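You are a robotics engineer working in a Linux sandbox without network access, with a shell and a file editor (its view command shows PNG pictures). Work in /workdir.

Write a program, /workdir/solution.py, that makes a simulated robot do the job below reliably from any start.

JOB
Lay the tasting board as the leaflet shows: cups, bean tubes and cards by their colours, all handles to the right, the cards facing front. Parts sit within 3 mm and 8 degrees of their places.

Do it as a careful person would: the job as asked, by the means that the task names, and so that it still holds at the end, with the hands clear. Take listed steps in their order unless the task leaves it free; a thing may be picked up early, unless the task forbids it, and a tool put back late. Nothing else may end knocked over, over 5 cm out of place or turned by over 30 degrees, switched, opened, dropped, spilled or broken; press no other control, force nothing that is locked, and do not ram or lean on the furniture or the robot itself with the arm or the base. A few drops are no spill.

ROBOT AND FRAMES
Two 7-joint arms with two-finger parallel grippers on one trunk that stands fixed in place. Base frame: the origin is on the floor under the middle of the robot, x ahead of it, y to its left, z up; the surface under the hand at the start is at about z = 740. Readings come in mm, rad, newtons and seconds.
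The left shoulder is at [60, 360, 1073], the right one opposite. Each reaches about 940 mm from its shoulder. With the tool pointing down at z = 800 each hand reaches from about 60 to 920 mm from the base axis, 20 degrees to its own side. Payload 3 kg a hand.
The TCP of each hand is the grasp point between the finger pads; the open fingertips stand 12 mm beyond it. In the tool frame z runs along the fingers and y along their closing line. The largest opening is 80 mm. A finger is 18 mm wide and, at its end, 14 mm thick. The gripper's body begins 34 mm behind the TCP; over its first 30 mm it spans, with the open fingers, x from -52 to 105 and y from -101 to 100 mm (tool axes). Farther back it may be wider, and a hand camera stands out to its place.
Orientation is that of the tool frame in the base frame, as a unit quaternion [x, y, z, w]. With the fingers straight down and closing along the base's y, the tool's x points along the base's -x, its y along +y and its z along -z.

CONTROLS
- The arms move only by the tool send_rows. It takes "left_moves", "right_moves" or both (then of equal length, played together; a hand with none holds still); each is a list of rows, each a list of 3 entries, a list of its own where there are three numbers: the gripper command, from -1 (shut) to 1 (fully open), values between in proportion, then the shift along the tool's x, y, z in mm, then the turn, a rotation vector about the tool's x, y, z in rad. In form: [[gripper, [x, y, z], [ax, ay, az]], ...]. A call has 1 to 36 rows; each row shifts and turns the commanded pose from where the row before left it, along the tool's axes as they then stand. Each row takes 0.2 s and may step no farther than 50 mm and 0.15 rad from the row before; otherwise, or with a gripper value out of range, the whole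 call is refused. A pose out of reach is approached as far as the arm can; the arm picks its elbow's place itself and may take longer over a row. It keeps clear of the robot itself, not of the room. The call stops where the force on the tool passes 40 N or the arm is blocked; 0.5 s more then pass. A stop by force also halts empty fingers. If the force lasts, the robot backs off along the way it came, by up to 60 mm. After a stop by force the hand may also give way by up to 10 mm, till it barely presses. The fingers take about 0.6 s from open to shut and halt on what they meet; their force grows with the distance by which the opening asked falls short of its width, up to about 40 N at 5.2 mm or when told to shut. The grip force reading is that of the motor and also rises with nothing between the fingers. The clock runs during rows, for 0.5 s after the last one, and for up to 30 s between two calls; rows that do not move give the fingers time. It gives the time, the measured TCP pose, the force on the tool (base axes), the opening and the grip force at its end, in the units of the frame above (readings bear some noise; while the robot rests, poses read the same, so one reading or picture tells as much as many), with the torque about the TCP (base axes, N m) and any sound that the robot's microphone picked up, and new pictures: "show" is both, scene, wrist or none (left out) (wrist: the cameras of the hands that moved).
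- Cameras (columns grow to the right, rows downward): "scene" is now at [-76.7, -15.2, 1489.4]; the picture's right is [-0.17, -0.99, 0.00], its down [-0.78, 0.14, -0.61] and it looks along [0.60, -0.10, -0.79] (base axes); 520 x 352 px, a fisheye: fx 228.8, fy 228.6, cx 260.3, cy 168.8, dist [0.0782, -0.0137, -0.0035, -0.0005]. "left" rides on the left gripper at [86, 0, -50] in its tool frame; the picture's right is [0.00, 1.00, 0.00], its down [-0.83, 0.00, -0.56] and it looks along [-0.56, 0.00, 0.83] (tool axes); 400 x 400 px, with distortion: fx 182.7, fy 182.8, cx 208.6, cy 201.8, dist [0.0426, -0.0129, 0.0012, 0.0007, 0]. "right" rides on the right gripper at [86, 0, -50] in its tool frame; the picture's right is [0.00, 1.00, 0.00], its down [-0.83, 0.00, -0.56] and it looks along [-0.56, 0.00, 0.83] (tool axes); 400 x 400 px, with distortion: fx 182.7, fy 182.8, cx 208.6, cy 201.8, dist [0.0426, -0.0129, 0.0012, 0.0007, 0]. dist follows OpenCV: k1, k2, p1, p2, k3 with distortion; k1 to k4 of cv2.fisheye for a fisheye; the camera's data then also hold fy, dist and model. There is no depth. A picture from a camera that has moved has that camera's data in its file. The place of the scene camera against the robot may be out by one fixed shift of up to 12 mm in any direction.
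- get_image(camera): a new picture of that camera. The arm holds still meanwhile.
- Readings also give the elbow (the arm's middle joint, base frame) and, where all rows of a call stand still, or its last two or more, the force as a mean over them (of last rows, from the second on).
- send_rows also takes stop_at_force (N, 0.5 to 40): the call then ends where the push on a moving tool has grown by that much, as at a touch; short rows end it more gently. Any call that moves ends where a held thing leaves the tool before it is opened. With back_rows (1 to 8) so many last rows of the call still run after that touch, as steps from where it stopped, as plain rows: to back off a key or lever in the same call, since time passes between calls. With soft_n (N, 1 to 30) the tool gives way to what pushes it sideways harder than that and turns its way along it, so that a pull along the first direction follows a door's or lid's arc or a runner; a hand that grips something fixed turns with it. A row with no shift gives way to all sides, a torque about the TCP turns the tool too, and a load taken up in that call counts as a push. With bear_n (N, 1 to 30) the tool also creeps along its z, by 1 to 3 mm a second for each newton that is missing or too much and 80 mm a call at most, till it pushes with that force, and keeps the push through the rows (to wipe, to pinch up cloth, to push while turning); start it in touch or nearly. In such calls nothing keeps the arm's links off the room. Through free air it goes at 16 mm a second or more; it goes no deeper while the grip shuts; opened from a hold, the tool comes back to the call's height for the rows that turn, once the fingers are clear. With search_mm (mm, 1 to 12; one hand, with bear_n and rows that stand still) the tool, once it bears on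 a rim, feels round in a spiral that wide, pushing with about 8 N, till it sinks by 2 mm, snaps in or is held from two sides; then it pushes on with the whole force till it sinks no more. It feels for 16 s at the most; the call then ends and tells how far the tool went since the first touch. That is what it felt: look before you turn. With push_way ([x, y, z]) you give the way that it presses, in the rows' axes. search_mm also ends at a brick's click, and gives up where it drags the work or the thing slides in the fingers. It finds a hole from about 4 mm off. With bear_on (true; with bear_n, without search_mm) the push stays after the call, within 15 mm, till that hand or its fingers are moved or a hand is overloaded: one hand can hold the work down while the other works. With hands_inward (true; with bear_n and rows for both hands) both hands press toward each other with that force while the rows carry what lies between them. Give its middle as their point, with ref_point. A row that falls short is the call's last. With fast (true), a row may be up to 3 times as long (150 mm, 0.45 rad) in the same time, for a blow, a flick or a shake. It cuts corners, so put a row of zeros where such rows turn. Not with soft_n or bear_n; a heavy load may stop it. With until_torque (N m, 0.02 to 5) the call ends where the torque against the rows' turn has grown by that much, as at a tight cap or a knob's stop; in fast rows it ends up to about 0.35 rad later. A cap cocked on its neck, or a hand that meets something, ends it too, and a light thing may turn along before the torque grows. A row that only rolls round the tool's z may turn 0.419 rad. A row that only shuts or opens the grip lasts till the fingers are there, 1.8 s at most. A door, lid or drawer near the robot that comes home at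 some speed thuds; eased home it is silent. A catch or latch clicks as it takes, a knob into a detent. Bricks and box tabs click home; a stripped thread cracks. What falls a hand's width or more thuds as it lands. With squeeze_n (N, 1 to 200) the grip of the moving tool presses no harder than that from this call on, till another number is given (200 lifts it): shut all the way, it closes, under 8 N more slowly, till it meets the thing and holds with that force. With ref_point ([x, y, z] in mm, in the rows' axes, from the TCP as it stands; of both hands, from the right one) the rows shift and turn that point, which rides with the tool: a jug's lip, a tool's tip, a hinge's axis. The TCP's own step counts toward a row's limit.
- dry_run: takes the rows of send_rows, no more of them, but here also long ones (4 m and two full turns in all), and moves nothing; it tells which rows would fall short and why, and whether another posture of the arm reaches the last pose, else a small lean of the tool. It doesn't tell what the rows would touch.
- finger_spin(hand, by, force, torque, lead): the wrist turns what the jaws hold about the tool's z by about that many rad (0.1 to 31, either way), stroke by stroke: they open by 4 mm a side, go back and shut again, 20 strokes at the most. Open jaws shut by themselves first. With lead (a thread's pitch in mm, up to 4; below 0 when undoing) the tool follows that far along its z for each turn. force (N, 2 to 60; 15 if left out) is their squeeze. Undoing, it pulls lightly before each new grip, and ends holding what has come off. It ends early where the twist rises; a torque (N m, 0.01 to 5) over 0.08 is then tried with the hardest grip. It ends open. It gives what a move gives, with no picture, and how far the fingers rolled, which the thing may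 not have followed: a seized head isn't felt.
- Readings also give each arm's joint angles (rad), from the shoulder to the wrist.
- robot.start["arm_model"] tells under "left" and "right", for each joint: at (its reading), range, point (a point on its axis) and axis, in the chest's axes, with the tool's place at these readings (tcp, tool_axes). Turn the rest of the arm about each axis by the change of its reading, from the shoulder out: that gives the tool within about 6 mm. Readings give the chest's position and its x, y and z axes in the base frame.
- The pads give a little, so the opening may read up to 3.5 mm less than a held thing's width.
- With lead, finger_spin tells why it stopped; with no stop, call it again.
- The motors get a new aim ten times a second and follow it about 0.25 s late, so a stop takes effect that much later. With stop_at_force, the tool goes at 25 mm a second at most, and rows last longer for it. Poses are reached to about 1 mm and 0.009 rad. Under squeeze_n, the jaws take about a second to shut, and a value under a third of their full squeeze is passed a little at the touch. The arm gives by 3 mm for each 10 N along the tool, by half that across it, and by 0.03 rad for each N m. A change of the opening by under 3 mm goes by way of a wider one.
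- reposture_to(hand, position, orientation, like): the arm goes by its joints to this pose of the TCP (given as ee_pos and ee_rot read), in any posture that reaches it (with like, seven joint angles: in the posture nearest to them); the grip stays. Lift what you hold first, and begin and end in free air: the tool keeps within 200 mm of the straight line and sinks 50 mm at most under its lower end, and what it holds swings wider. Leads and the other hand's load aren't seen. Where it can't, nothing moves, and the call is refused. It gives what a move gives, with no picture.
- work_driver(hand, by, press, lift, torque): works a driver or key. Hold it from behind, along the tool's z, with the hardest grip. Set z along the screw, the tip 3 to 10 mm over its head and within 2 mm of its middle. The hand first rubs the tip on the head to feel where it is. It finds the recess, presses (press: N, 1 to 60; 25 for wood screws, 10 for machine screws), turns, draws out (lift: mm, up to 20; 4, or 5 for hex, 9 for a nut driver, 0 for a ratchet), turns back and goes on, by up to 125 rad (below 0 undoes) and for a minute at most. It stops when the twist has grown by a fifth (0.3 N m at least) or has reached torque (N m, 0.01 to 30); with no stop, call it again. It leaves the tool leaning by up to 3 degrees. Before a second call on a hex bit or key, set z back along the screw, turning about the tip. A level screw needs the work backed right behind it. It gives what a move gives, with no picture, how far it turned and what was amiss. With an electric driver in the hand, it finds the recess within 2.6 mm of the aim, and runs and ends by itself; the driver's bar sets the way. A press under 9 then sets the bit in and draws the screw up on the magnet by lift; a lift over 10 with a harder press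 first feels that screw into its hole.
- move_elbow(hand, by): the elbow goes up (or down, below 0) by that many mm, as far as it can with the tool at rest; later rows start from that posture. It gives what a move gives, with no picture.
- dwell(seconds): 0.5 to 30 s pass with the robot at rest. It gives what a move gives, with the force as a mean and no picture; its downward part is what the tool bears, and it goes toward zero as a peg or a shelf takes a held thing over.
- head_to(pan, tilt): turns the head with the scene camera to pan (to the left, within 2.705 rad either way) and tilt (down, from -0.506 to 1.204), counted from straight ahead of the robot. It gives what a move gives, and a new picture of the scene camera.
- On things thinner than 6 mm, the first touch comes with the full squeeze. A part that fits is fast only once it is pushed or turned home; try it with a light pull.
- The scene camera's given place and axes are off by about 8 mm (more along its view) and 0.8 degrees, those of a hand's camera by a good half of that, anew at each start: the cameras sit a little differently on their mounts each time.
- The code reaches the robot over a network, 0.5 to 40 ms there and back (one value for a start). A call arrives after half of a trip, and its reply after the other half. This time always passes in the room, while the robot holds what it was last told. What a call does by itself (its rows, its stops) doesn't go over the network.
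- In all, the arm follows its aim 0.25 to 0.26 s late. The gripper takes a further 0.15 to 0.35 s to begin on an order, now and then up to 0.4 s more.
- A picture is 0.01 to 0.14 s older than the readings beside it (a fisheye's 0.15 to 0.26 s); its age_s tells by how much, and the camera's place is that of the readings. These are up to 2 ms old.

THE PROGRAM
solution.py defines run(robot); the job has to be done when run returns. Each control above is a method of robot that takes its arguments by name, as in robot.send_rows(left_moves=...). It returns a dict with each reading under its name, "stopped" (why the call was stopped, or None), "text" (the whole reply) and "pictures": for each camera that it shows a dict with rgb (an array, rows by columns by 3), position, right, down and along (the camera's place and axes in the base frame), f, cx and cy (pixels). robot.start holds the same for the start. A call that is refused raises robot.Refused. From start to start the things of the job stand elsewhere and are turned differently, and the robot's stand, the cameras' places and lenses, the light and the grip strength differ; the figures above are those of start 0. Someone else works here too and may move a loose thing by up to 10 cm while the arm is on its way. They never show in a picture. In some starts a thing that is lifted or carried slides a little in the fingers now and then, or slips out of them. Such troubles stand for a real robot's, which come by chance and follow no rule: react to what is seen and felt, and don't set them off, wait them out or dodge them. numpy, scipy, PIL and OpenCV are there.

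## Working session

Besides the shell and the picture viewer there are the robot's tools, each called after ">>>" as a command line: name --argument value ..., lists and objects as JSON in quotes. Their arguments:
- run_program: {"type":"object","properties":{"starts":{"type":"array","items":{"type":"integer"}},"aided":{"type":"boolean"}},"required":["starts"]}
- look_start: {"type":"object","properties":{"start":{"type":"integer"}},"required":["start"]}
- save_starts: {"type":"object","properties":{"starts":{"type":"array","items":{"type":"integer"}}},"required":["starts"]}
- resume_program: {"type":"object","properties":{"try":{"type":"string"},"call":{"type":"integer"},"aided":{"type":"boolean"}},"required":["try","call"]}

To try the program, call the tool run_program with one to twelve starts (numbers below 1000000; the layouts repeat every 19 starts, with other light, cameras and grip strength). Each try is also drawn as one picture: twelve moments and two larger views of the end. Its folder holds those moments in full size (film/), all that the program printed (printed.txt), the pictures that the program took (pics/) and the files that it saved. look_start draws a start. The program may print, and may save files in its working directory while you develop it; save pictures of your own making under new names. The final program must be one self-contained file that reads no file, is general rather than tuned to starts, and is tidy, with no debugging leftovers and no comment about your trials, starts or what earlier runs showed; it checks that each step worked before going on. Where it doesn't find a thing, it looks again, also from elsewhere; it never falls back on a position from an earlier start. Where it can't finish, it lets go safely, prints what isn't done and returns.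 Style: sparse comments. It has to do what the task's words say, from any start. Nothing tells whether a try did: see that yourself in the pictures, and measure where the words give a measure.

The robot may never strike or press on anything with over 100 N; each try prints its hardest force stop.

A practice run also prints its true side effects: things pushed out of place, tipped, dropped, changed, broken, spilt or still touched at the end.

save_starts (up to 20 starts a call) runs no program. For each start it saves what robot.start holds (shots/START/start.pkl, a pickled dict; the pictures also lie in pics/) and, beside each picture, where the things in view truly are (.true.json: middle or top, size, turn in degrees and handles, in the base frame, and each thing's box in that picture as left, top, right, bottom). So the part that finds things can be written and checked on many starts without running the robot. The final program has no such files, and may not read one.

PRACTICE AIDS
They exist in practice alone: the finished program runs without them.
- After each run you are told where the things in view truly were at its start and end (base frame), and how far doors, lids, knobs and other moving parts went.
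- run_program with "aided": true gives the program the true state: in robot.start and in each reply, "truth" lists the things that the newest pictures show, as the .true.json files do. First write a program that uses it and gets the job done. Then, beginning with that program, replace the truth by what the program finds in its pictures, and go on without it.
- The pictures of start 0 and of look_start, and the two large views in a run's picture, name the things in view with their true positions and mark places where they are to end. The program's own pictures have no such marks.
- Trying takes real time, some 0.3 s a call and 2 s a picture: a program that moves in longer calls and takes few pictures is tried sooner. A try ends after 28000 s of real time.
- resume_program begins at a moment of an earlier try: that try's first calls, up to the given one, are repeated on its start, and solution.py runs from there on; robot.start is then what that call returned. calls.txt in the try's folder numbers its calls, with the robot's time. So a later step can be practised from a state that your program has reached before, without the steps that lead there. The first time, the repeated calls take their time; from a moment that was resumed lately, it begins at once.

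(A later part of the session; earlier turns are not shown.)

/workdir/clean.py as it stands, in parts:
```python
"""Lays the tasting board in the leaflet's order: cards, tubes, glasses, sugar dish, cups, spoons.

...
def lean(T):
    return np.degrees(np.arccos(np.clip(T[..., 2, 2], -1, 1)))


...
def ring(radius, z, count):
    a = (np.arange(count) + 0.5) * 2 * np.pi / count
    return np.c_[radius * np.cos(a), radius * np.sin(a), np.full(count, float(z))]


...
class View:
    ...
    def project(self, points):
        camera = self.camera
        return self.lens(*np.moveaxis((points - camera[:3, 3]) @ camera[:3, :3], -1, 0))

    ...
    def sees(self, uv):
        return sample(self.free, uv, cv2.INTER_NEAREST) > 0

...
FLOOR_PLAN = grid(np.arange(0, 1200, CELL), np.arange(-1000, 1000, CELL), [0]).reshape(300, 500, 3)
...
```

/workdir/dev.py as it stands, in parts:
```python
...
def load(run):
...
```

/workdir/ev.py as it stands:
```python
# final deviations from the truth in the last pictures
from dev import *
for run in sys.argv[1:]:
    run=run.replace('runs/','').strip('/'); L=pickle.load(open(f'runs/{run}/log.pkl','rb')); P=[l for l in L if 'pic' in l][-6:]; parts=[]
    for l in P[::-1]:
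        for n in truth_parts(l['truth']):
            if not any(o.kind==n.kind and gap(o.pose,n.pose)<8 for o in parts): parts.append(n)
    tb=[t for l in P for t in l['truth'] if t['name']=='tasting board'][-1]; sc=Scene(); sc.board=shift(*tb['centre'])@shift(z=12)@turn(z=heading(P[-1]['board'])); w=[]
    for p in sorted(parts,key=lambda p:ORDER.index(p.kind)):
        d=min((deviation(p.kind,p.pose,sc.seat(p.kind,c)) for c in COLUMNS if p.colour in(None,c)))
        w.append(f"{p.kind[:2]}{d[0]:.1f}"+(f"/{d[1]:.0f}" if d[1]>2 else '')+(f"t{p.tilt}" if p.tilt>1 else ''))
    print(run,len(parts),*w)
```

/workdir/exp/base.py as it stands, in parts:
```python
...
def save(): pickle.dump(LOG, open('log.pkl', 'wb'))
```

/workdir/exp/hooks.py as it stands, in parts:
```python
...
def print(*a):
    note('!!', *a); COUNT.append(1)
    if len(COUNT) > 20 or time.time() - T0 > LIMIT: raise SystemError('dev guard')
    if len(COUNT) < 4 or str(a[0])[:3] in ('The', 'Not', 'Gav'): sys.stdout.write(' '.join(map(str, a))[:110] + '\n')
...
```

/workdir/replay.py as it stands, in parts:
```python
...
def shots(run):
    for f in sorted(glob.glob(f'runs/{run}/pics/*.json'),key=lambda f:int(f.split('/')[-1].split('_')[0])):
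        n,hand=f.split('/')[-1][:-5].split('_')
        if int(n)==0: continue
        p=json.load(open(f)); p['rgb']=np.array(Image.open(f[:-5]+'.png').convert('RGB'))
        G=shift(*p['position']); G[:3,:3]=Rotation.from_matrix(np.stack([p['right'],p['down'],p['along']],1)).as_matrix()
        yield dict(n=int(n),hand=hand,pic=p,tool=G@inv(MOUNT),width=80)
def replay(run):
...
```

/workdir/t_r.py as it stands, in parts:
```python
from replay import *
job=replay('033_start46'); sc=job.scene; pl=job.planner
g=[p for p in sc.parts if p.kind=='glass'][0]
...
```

```bash
cd /workdir && export OMP_NUM_THREADS=1 && ls shots | tr '\n' ' ' && cat > t_r2.py <<'EOF'
from replay import *
import re
rel=[]
for d in sorted(glob.glob('shots/*'),key=lambda s:int(s.split('/')[1])):
    th={}
    for f in glob.glob(d+'/pics/*.true.json'):
        J=json.load(open(f)); J=J if isinstance(J,list) else J.get('things',J)
        for t in J: th[(t['name'],tuple(np.round(t['centre'],-1)))]=t
    b=[t for t in th.values() if t['name']=='tasting board']
    if not b: continue
    b=np.array(b[0]['centre'])
    print(d,b[:2],[(t['name'].split()[-1][:2],*(np.array(t['centre'])-b)[:2].astype(int).tolist()) for t in th.values() if t['name'].split()[-1] in('glass','pot','dish')])
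ims=[]
for run in ('033_start46','033_start45','033_start47','033_start50'):
    job=replay(run); sc=job.scene
    P=FLOOR_PLAN+(0,0,sc.table+36)
    cnt=sum(v.sees(v.project(P[:,:,None]+35*np.r_[ring(1,0,8),np.eye(3)[2:],np.zeros((1,3))])).mean(-1)>=.7 for v in job.views)
    im=cv2.applyColorMap((np.minimum(cnt,8)*31).astype(np.uint8),cv2.COLORMAP_JET)[...,::-1].copy(); im[~sc.open]//=3
    ims.append(im[::-1,::-1])
Image.fromarray(np.vstack([np.hstack(ims[:2]),np.hstack(ims[2:])])).save('v/m.png')
EOF
time python t_r2.py | cut -c1-200
```

```text
0 1 10 11 12 13 14 15 16 17 18 2 3 4 5 6 7 8 9 shots/0 [592. -52.] [('gl', 30, 272), ('gl', 106, 312), ('gl', -156, 204)]
shots/1 [556.  25.] [('gl', -168, 6), ('gl', 153, 242), ('gl', -48, 492)]
shots/2 [469. -44.] [('gl', -134, 309), ('gl', 52, 317), ('gl', -153, 138)]
shots/3 [591. 111.] [('gl', -162, 142), ('gl', 104, 264), ('gl', -153, 271)]
shots/4 [458. -84.] [('gl', 41, 286), ('gl', -161, 184), ('gl', -166, -8)]
shots/5 [529.  24.] [('gl', 214, 342), ('gl', -62, 288), ('gl', 45, 284)]
shots/6 [660. -38.] [('gl', -172, 177), ('gl', -169, 90), ('gl', 14, 295)]
shots/7 [653.  21.] [('gl', -129, 288), ('gl', -31, 297), ('gl', -175, 173)]
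shots/8 [494. -56.] [('gl', -86, 286), ('gl', -157, -34), ('gl', 225, 272)]
shots/9 [481.  -7.] [('gl', -172, 301), ('gl', -163, 153), ('gl', 213, 289)]
shots/10 [610. -40.] [('gl', -125, 247), ('gl', -183, 31), ('gl', 21, 276)]
shots/11 [664. -95.] [('gl', -130, 487), ('gl', 148, 306), ('gl', 58, 249)]
shots/12 [513.   4.] [('gl', 275, 355), ('gl', -43, 577), ('gl', 97, 282)]
shots/13 [530. 118.] [('gl', -196, 118), ('gl', 189, 375), ('gl', -187, -42)]
shots/14 [610. -40.] [('gl', -162, -92), ('gl', 204, 257), ('gl', -166, 106)]
shots/15 [623. -90.] [('gl', -188, 269), ('gl', -68, 302), ('gl', 14, 298)]
shots/16 [560.  60.] [('gl', -163, -97), ('gl', -184, -11), ('gl', -180, 186)]
shots/17 [616. -28.] [('gl', -197, 184), ('gl', -56, 303), ('gl', -172, 109)]
shots/18 [559.  51.] [('gl', -178, 294), ('gl', -166, 184), ('gl', -4, 292)]
real	0m50.469s
user	0m40.920s
sys	0m10.187s
```

View /workdir/v/m.png

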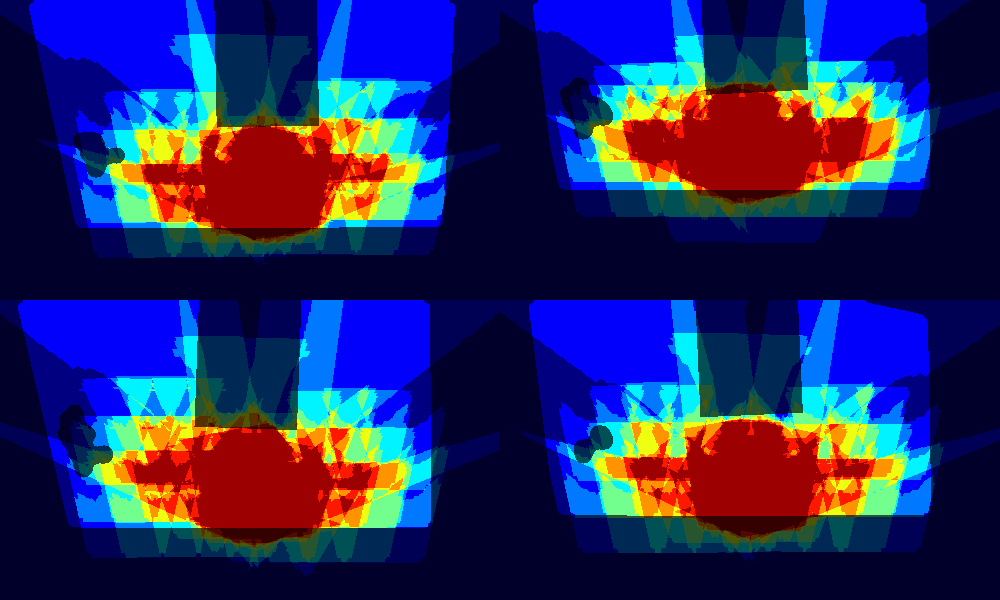

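```bash
cd /workdir && export OMP_NUM_THREADS=1 && cat runs/033_start47/printed.txt | cut -c1-200; cat > t_r3.py <<'EOF'
from replay import *
run=sys.argv[1]; lo,hi=int(sys.argv[2]),int(sys.argv[3])
for l in shots(run):
    if lo<=l['n']<=hi: print(l['n'],l['hand'][0],l['tool'][:3,3].round().astype(int).tolist(),int(180-lean(l['tool'])),end='; ')
EOF
python t_r3.py 033_start47 330 640; python ev.py runs/026_* runs/032_* | cut -c1-70; python - <<'EOF'
import pickle
L=pickle.load(open('/workdir/runs/032_start43/log.pkl','rb')); print([t for t in L[-1]['truth'] if 'card' in t['name']][:1])
EOF
```

```text
the board may not be where the right hand expects it
the red cup does not go down
the right arm stopped: stopped in row 17 (right hand): the arm was blocked; the commanded pose is now the measured one
The board is laid.
333 l [692, 280, 870] 0; 338 l [691, 281, 799] 0; 344 l [507, 44, 868] 0; 353 l [507, 43, 882] 0; 359 r [306, 294, 879] 0; 364 r [307, 292, 807] 0; 369 r [507, -65, 846] 0; 382 r [509, -65, 883] 0; 387 l [586, 268, 864] 0; 392 l [587, 266, 781] 1; 398 l [441, -172, 821] 0; 407 l [443, -172, 808] 0; 415 l [443, -171, 857] 0; 418 l [532, 410, 865] 15; 422 l [529, 410, 792] 15; 427 l [441, 135, 860] 15; 436 l [439, 136, 816] 25; 456 l [438, 136, 816] 24; 465 l [439, 134, 818] 25; 486 l [438, 137, 816] 25; 491 l [439, 135, 818] 24; 505 l [438, 136, 816] 25; 511 l [440, 133, 818] 25; 520 l [528, 410, 833] 24; 532 l [612, 469, 911] 23; 534 l [490, 469, 910] 23; 536 l [490, 348, 909] 23; 538 l [613, 349, 910] 23; 540 l [551, 409, 910] 23; 543 l [587, 163, 914] 23; 545 l [436, 163, 913] 23; 547 l [437, 12, 914] 23; 549 l [586, 11, 913] 23; 553 r [582, -156, 912] 24; 555 r [432, -156, 912] 24; 559 l [533, 406, 867] 0; 566 l [536, 405, 796] 0; 571 l [441, 134, 836]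 0; 581 l [439, 135, 872] 0; 584 l [347, 411, 873] 15; 588 l [347, 411, 802] 15; 592 l [441, 27, 843] 14; 605 l [442, 27, 879] 14; 608 l [438, 410, 866] 14; 615 l [438, 409, 797] 15; 619 l [439, -80, 837] 14; 627 l [441, -83, 873] 14; 633 r [403, -403, 863] 0; 640 r [409, -405, 769] 0; 026_start25 16 ca1.8t6 ca0.2 ca1.1 tu0.3 tu0.9 tu1.4 gl1.6 gl0.3 gl1.1
026_start27 15 ca0.9 ca0.8 ca1.2 tu0.2 tu0.1 tu0.2 gl1.3 gl0.9 gl1.1 c
026_start30 15 ca0.7 ca2.5t6 ca1.5 tu0.6 tu0.5 tu1.2 gl1.2 gl0.5 gl1.0
026_start32 15 ca2.9t6 ca0.7 ca2.1t6 tu1.0 tu0.7 tu0.1 gl0.5 gl0.7 gl0
026_start33 15 ca1.5 ca1.1 ca3.1t6 tu1.5 tu1.0 tu0.1 gl0.0 gl1.0 gl0.0
026_start35 15 ca0.0 ca1.4 ca1.0 tu1.4 tu1.0 tu1.0 gl1.0 gl1.0 gl0.0 c
032_start34 16 ca0.6 ca0.7 ca0.4 tu0.7 tu0.8 tu1.1 gl0.3 gl0.8 gl0.9 d
032_start37 15 ca0.4 ca1.0 ca1.3 tu0.8 tu0.5 tu1.8 gl0.6 gl1.5 gl1.3 c
032_start38 15 ca2.6t6 ca2.6t5 ca1.4 tu1.3 tu0.5 tu0.9 gl0.7 gl0.5 gl1
032_start39 15 ca0.5 ca0.3 ca0.1 tu0.4 tu0.7 tu0.8 gl0.9 gl0.4 gl0.9 c
032_start41 16 ca1.3 ca0.4 ca0.7 tu5.7t9 tu1.2 tu1.1 gl1.1 gl16.3t74 g
032_start43 15 ca1.2 ca2.8t6 ca0.1 tu0.5 tu0.4 tu0.8 gl0.9 gl1.1 gl0.9
032_start44 15 ca329.5/90t90 ca1.0 ca1.9 tu1.7 tu1.3 tu0.8 gl0.7 gl1.1
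032_start49 15 ca0.6 ca2.6t6 ca0.7 tu1.2 tu0.5 tu0.5 gl1.2 gl1.2 gl0.5
[{'name': 'red origin card', 'centre': [612.0, 158.0, 781.0], 'size': [60.0, 2.0, 62.0], 'yaw': -90.0, 'tilt': 0, 'foot_top_z': [750.0, 812.0]}]
```

View /workdir/runs/033_start47/film.png

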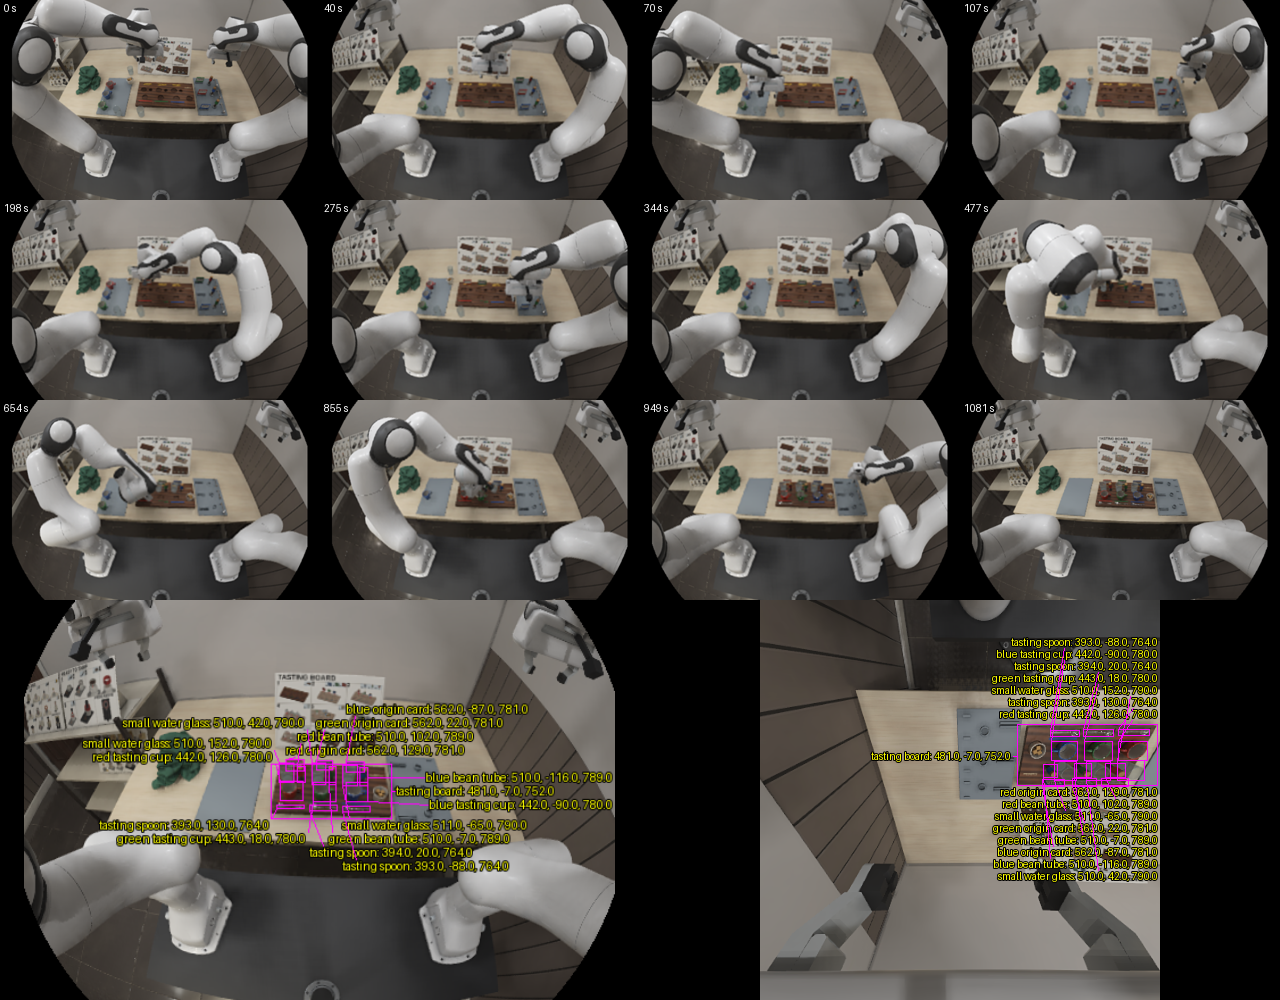

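```bash
cd /workdir && export OMP_NUM_THREADS=1 && sed -n '425,445p;536,560p' runs/033_start47/calls.txt | tr '\n' ';'; python - <<'EOF'
from PIL import Image
import numpy as np,glob
ims=[]
for n in (422,427,436,456,465,520,553,555):
    f=glob.glob(f'/workdir/runs/033_start47/pics/{n:03d}_*.png')[0]; ims.append(np.array(Image.open(f).convert('RGB')))
Image.fromarray(np.vstack([np.hstack(ims[:4]),np.hstack(ims[4:])])).save('/workdir/v/m.png')
EOF
python t_r3.py 033_start47 0 330
```

```text
425 674.9 s send_rows;426 676.4 s send_rows;427 677.7 s send_rows;428 679.2 s send_rows;429 680.0 s send_rows;430 680.7 s send_rows;431 682.2 s send_rows;432 683.7 s send_rows;433 684.9 s send_rows;434 686.4 s send_rows;435 687.2 s send_rows;436 687.9 s send_rows;437 688.6 s send_rows;438 689.4 s send_rows;439 691.2 s send_rows;440 692.7 s send_rows;441 692.7 s get_image;442 693.8 s send_rows;443 695.4 s send_rows;444 696.9 s send_rows;445 698.5 s send_rows;536 827.3 s get_image;537 829.0 s send_rows;538 829.7 s send_rows;539 832.3 s send_rows;540 832.3 s get_image;541 834.5 s send_rows;542 836.2 s send_rows;543 842.6 s send_rows;544 842.6 s get_image;545 843.7 s send_rows;546 845.8 s send_rows;547 846.5 s send_rows;548 847.3 s send_rows;549 848.0 s send_rows;550 848.8 s send_rows;551 851.2 s send_rows;552 852.8 s send_rows;553 854.7 s send_rows;554 856.2 s send_rows;555 857.8 s send_rows;556 857.8 s get_image;557 858.1 s dry_run;558 863.5 s send_rows;559 863.5 s get_image;560 865.1 s send_rows;7 l [477, 30, 1091] 13; 9 l [470, -21, 944] 24; 12 l [450, -20, 934] 14; 15 l [462, -9, 934] 14; 17 l [338, 46, 953] 12; 20 l [480, 40, 883] 25; 24 r [470, -21, 944] 25; 26 r [449, -10, 935] 14; 29 r [462, -33, 934] 15; 31 r [338, -88, 954] 11; 35 r [480, -82, 884] 24; 39 l [347, 60, 908] 21;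 42 l [347, 212, 906] 22; 44 l [487, 272, 906] 22; 46 l [638, 243, 907] 22; 49 l [645, 384, 907] 22; 51 l [637, 522, 906] 22; 53 l [486, 534, 906] 21; 56 l [486, 402, 907] 21; 58 l [346, 363, 908] 21; 60 l [346, 502, 907] 22; 64 r [348, -79, 908] 21; 67 r [347, -229, 907] 21; 69 r [487, -290, 906] 21; 71 r [637, -258, 906] 21; 74 r [646, -399, 907] 21; 76 r [637, -539, 908] 21; 78 r [488, -550, 908] 21; 81 r [487, -420, 908] 21; 83 r [348, -379, 908] 21; 85 r [347, -519, 909] 21; 89 l [378, 333, 867] 23; 91 l [302, 331, 868] 23; 93 l [303, 254, 866] 23; 96 l [381, 253, 867] 23; 98 l [340, 293, 868] 23; 104 r [489, -268, 879] 0; 108 r [489, -268, 808] 0; 113 r [563, 127, 849] 0; 126 r [562, 128, 880] 0; 129 r [608, -267, 879] 0; 135 r [609, -267, 807] 0; 140 r [561, 21, 847] 0; 149 r [562, 19, 878] 0; 152 r [369, -268, 878] 0; 159 r [369, -268, 808] 0; 164 r [562, -88, 848] 0; 166 r [369, -268, 848] 1; 180 r [453, -208, 911] 23; 183 r [333, -207, 910] 24; 185 r [333, -327, 912] 24; 187 r [453, -329, 909] 24; 189 r [391, -269, 910] 24; 192 l [584, 162, 914] 23; 195 l [434, 162, 914] 23; 197 l [434, 12, 914] 23; 199 l [584, 13, 913] 23; 202 r [587, -158, 913] 24; 204 r [436, -159, 914] 24; 208 r [367, -267, 877] 0; 212 r [369, -267, 808] 0; 217 r [562, -89, 847] 0; 225 r [562, -88, 884] 0; 229 r [598, -347, 885] 0; 236 r [599, -346, 816] 0; 240 r [510, 100, 857] 0; 250 r [509, 100, 884] 0; 253 r [391, -347, 886] 14; 260 r [389, -347, 815] 14; 264 r [510, -8, 855] 15; 274 r [511, -8, 884] 14; 277 r [495, -347, 886] 0; 284 r [494, -346, 817] 0; 289 r [510, -117, 856] 0; 301 r [509, -117, 884] 0; 306 l [313, 147, 867] 0; 313 l [316, 144, 800] 0; 317 l [505, 152, 846] 0; 329 l [510, 151, 884] 0; 
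```

View /workdir/v/m.png

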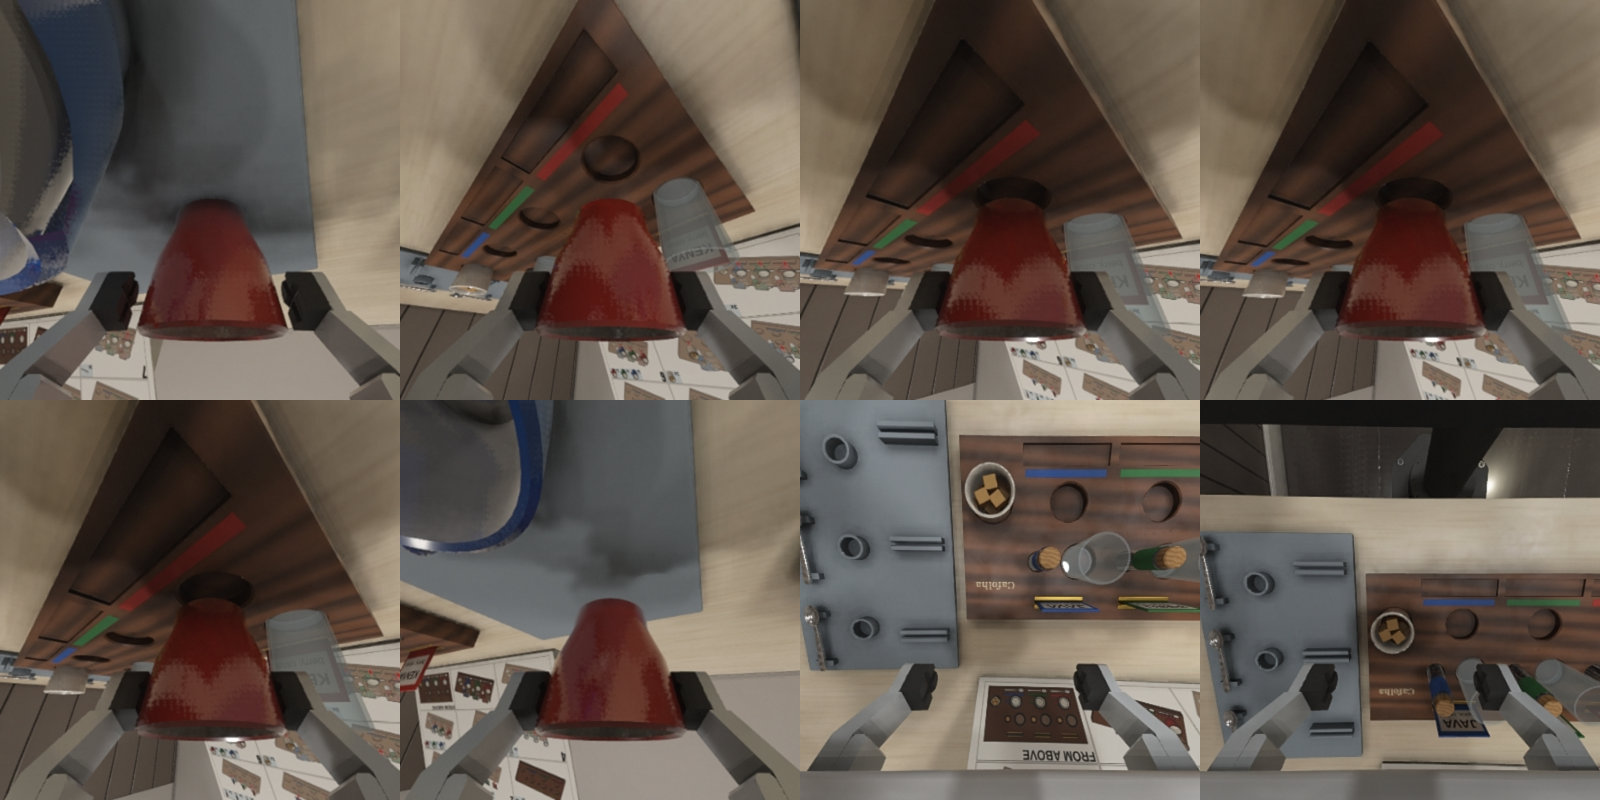

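```bash
cd /workdir && python t_r3.py 033_start47 600 800; echo; sed -n '600,695p' runs/033_start47/calls.txt | awk '{printf "%s %s %s;", $1,$2,substr($4,1,3)}'; python - <<'EOF'
from PIL import Image
import numpy as np,glob
f=sorted(glob.glob('/workdir/runs/033_start47/film/*'))
ims=[np.array(Image.open(f[k]).convert('RGB')) for k in (6,7,10,11)]
Image.fromarray(np.vstack([np.hstack(ims[:2]),np.hstack(ims[2:])])).save('/workdir/v/m.png')
EOF
```

```text
605 l [442, 27, 879] 14; 608 l [438, 410, 866] 14; 615 l [438, 409, 797] 15; 619 l [439, -80, 837] 14; 627 l [441, -83, 873] 14; 633 r [403, -403, 863] 0; 640 r [409, -405, 769] 0; 645 r [391, 95, 823] 6; 659 r [391, 97, 849] 6; 666 r [577, -345, 911] 24; 669 r [457, -345, 911] 24; 671 r [456, -466, 911] 24; 673 r [576, -466, 910] 24; 676 r [517, -406, 911] 24; 679 r [527, -404, 866] 0; 682 r [526, -405, 769] 0; 687 r [392, -11, 841] 5; 699 r [391, -12, 849] 5; 703 r [650, -404, 868] 0; 707 r [650, -406, 769] 0; 712 r [390, -126, 811] 5; 729 r [391, -124, 849] 6; 734 l [587, 162, 913] 24; 736 l [436, 161, 913] 24; 738 l [437, 11, 915] 24; 740 l [586, 11, 913] 24; 744 r [586, -159, 914] 23; 746 r [438, -159, 916] 23; 
600 932.6 sen;601 933.4 sen;602 934.1 sen;603 934.9 sen;604 935.6 sen;605 937.1 sen;606 939.1 sen;607 940.6 sen;608 942.4 sen;609 942.4 get;610 942.5 dry;611 943.5 mov;612 947.4 sen;613 949.2 mov;614 955.5 sen;615 955.5 get;616 956.5 mov;617 958.3 sen;618 958.3 get;619 960.1 sen;620 960.1 get;621 961.9 sen;622 961.9 get;623 962.9 mov;624 964.5 sen;625 964.5 get;626 965.5 dry;627 971.9 sen;628 971.9 get;629 973.8 sen;630 976.5 sen;631 976.5 get;632 978.1 sen;633 979.9 sen;634 981.2 mov;635 987.7 sen;636 987.8 get;637 988.8 sen;638 992.4 sen;639 993.1 sen;640 993.9 sen;641 995.7 sen;642 996.5 sen;643 998.0 sen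;644 1000.0 sen;645 1001.5 sen;646 1003.5 sen;647 1003.5 get;648 1003.6 dry;649 1005.0 mov;650 1009.2 sen;651 1009.2 get;652 1011.0 sen;653 1011.8 sen;654 1014.3 sen;655 1014.3 get;656 1015.9 sen;657 1017.6 sen;658 1019.4 mov;659 1025.5 sen;660 1025.6 get;661 1026.6 sen;662 1028.9 sen;663 1029.7 sen;664 1030.4 sen;665 1031.2 sen;666 1031.9 sen;667 1033.4 sen;668 1034.1 sen;669 1034.8 sen;670 1035.6 sen;671 1036.3 sen;672 1037.1 sen;673 1038.8 sen;674 1040.8 sen;675 1042.3 sen;676 1044.2 sen;677 1044.3 get;678 1045.6 mov;679 1049.8 sen;680 1053.7 sen;681 1053.8 get;682 1055.7 sen;683 1055.8 get;684 1057.8 sen;685 1057.8 get;686 1059.8 sen;687 1059.8 get;688 1064.0 sen;689 1065.7 mov;690 1069.5 sen;691 1069.6 get;692 1071.5 sen;693 1071.6 get;694 1077.8 sen;695 1081.4 sen;
```

View /workdir/v/m.png

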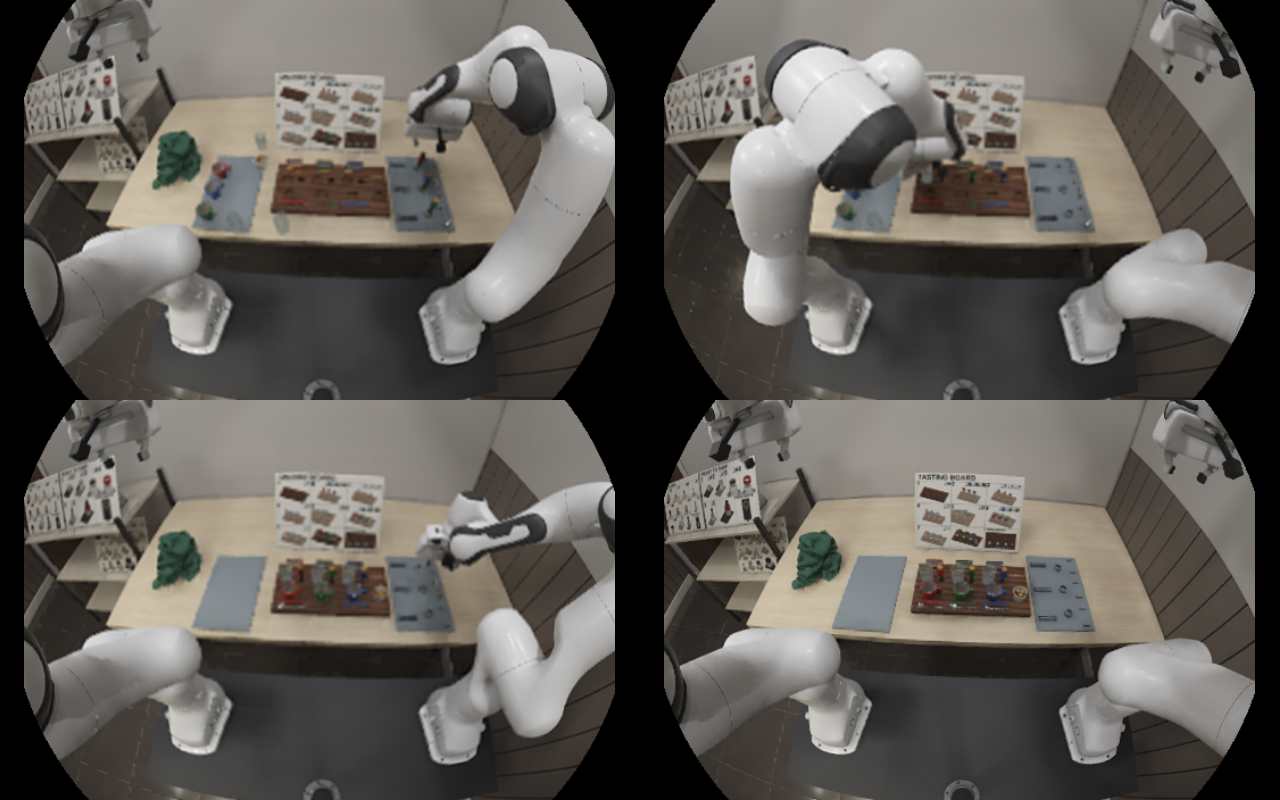

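```bash
cd /workdir && cat > solution.py <<'EOF'
def run(robot):
    s = robot.start
    print(s["text"][:1500])
    print([j["range"] for j in s["arm_model"]["right"]["joints"]] if isinstance(s.get("arm_model", {}).get("right"), dict) and "joints" in s["arm_model"]["right"] else s.get("arm_model", {}).get("right"))
EOF
```

```text
(no output)
```

>>> resume_program --try "033_start47" --call 612

```text
start 47: the program ran to its end; ended at 932 s after 0 calls; force stops 0; side effects: none; picture: runs/034_start47/film.png
truly, at the start (base frame, mm): tasting board middle [481.0, -7.0, 752.0], turned -90.0 degrees; red origin card middle [490.0, -266.0, 779.0], turned -90.0 degrees; red bean tube middle [600.0, -345.0, 791.0], turned -90.0 degrees; small water glass middle [309.0, 294.0, 784.0], turned 57.0 degrees; red tasting cup middle [534.0, 402.0, 774.0], turned -70.0 degrees; tasting spoon middle [377.0, -404.0, 759.0], turned 0.0 degrees; green origin card middle [610.0, -266.0, 779.0], turned -90.0 degrees; green bean tube middle [390.0, -345.0, 791.0], turned -90.0 degrees; small water glass middle [318.0, 146.0, 776.0], turned -6.0 degrees; green tasting cup middle [345.0, 403.0, 774.0], turned -105.0 degrees; tasting spoon middle [495.0, -404.0, 759.0], turned 0.0 degrees; blue origin card middle [370.0, -266.0, 779.0], turned -90.0 degrees; blue bean tube middle [495.0, -345.0, 791.0], turned -90.0 degrees; small water glass middle [694.0, 282.0, 776.0], turned -170.0 degrees; blue tasting cup middle [444.0, 403.0, 774.0], turned -55.0 degrees; tasting spoon middle [613.0, -404.0, 759.0], turned 0.0 degrees
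truly, at the end (base frame, mm): tasting board middle [481.0, -7.0, 752.0], turned -90.0 degrees; red origin card middle [562.0, 129.0, 781.0], turned -90.0 degrees; red bean tube middle [600.0, -345.0, 791.0], turned -90.0 degrees; small water glass middle [309.0, 294.0, 784.0], turned 57.0 degrees; red tasting cup middle [445.0, 128.0, 786.0], turned -95.0 degrees; tasting spoon middle [377.0, -404.0, 759.0], turned 0.0 degrees; green origin card middle [562.0, 21.0, 781.0], turned -90.0 degrees; green bean tube middle [390.0, -345.0, 791.0], turned -90.0 degrees; small water glass middle [511.0, 151.0, 790.0], turned 10.0 degrees; green tasting cup middle [345.0, 403.0, 774.0], turned -105.0 degrees; tasting spoon middle [495.0, -404.0, 759.0], turned 0.0 degrees; blue origin card middle [439.0, -244.0, 749.0], turned -90.0 degrees; blue bean tube middle [495.0, -345.0, 791.0], turned -90.0 degrees; small water glass middle [511.0, 42.0, 790.0], turned 160.0 degrees; blue tasting cup middle [462.0, 402.0, 774.0], turned -54.0 degrees; tasting spoon middle [613.0, -404.0, 759.0], turned 0.0 degrees
clock: 932.0
left_ee_pos: [340.7, 399.4, 1343.1]
left_ee_rot: [-0.002, 1.0, -0.004, -0.001]
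left_force: [-0.5, -0.2, -0.4]
left_moment: [0.03, 0.04, 0.01]
left_width: 79.8
left_finger_force: 0.1
left_joint angles: [-0.468, -0.749, 0.164, 2.014, 0.124, 1.871, -0.307]
left_elbow: [-72.4, 279.3, 1359.8]
right_ee_pos: [690.8, -336.4, 986.6]
right_ee_rot: [0.806, 0.59, -0.009, 0.045]
right_force: [0.1, 0.3, -0.1]
right_moment: [0.0, 0.01, -0.01]
right_width: 80.0
right_finger_force: 0.1
right_joint angles: [2.122, -1.491, -1.365, 1.777, -1.538, 1.784, -3.646]
right_elbow: [293.5, -587.1, 1114.0]
right hand out of reach, approached as far as the arm can: row 13 (row 13: joint 7 at its end (1 is at the shoulder); short by 15.0 mm and 0.052 rad)
right joints allow a turn about the tool's z of: [5.76, 0.0]
chest position: [0.5, -0.2, 1073.2]
chest axes: [[1.0, 0.0001, -0.0001], [-0.0001, 1.0, 0.0001], [0.0001, -0.0001, 1.0]]
head pan, tilt: [0.024, 0.932]
{'at': [-0.00908, -0.16458, 0.07313, 2.39285, 0.01518, 0.91298, 0.05341], 'range': [[-2.86234, 2.86234], [-1.72788, 1.72788], [-2.86234, 2.86234], [0.10472, 3.03687], [-2.86234, 2.86234], [-0.57596, 3.12414], [-3.64774, 2.07694]], 'point': [[60.0, -360.0, 0.0], [60.0, -360.0, 0.0], [8.2, -359.5, 311.7], [89.4, -354.2, 325.2], [443.2, -333.9, 155.7], [443.2, -333.9, 155.7], [531.0, -329.2, 48.7]], 'axis': [[0.0, 0.0, 1.0], [0.0091, 1.0, 0.0], [-0.1639, 0.0015, 0.9865], [-0.063, 0.9979, -0.012], [0.7902, 0.0426, -0.6114], [-0.0538, 0.9986, 0.0], [0.0, 0.0, -1.0]], 'slides': [False, False, False, False, False, False, False], 'tcp': [531.0, -329.2, -51.3], 'tool_axes': [[-1.0, -0.0004, 0.0], [-0.0004, 1.0, 0.0], [0.0, 0.0, -1.0]]}
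```

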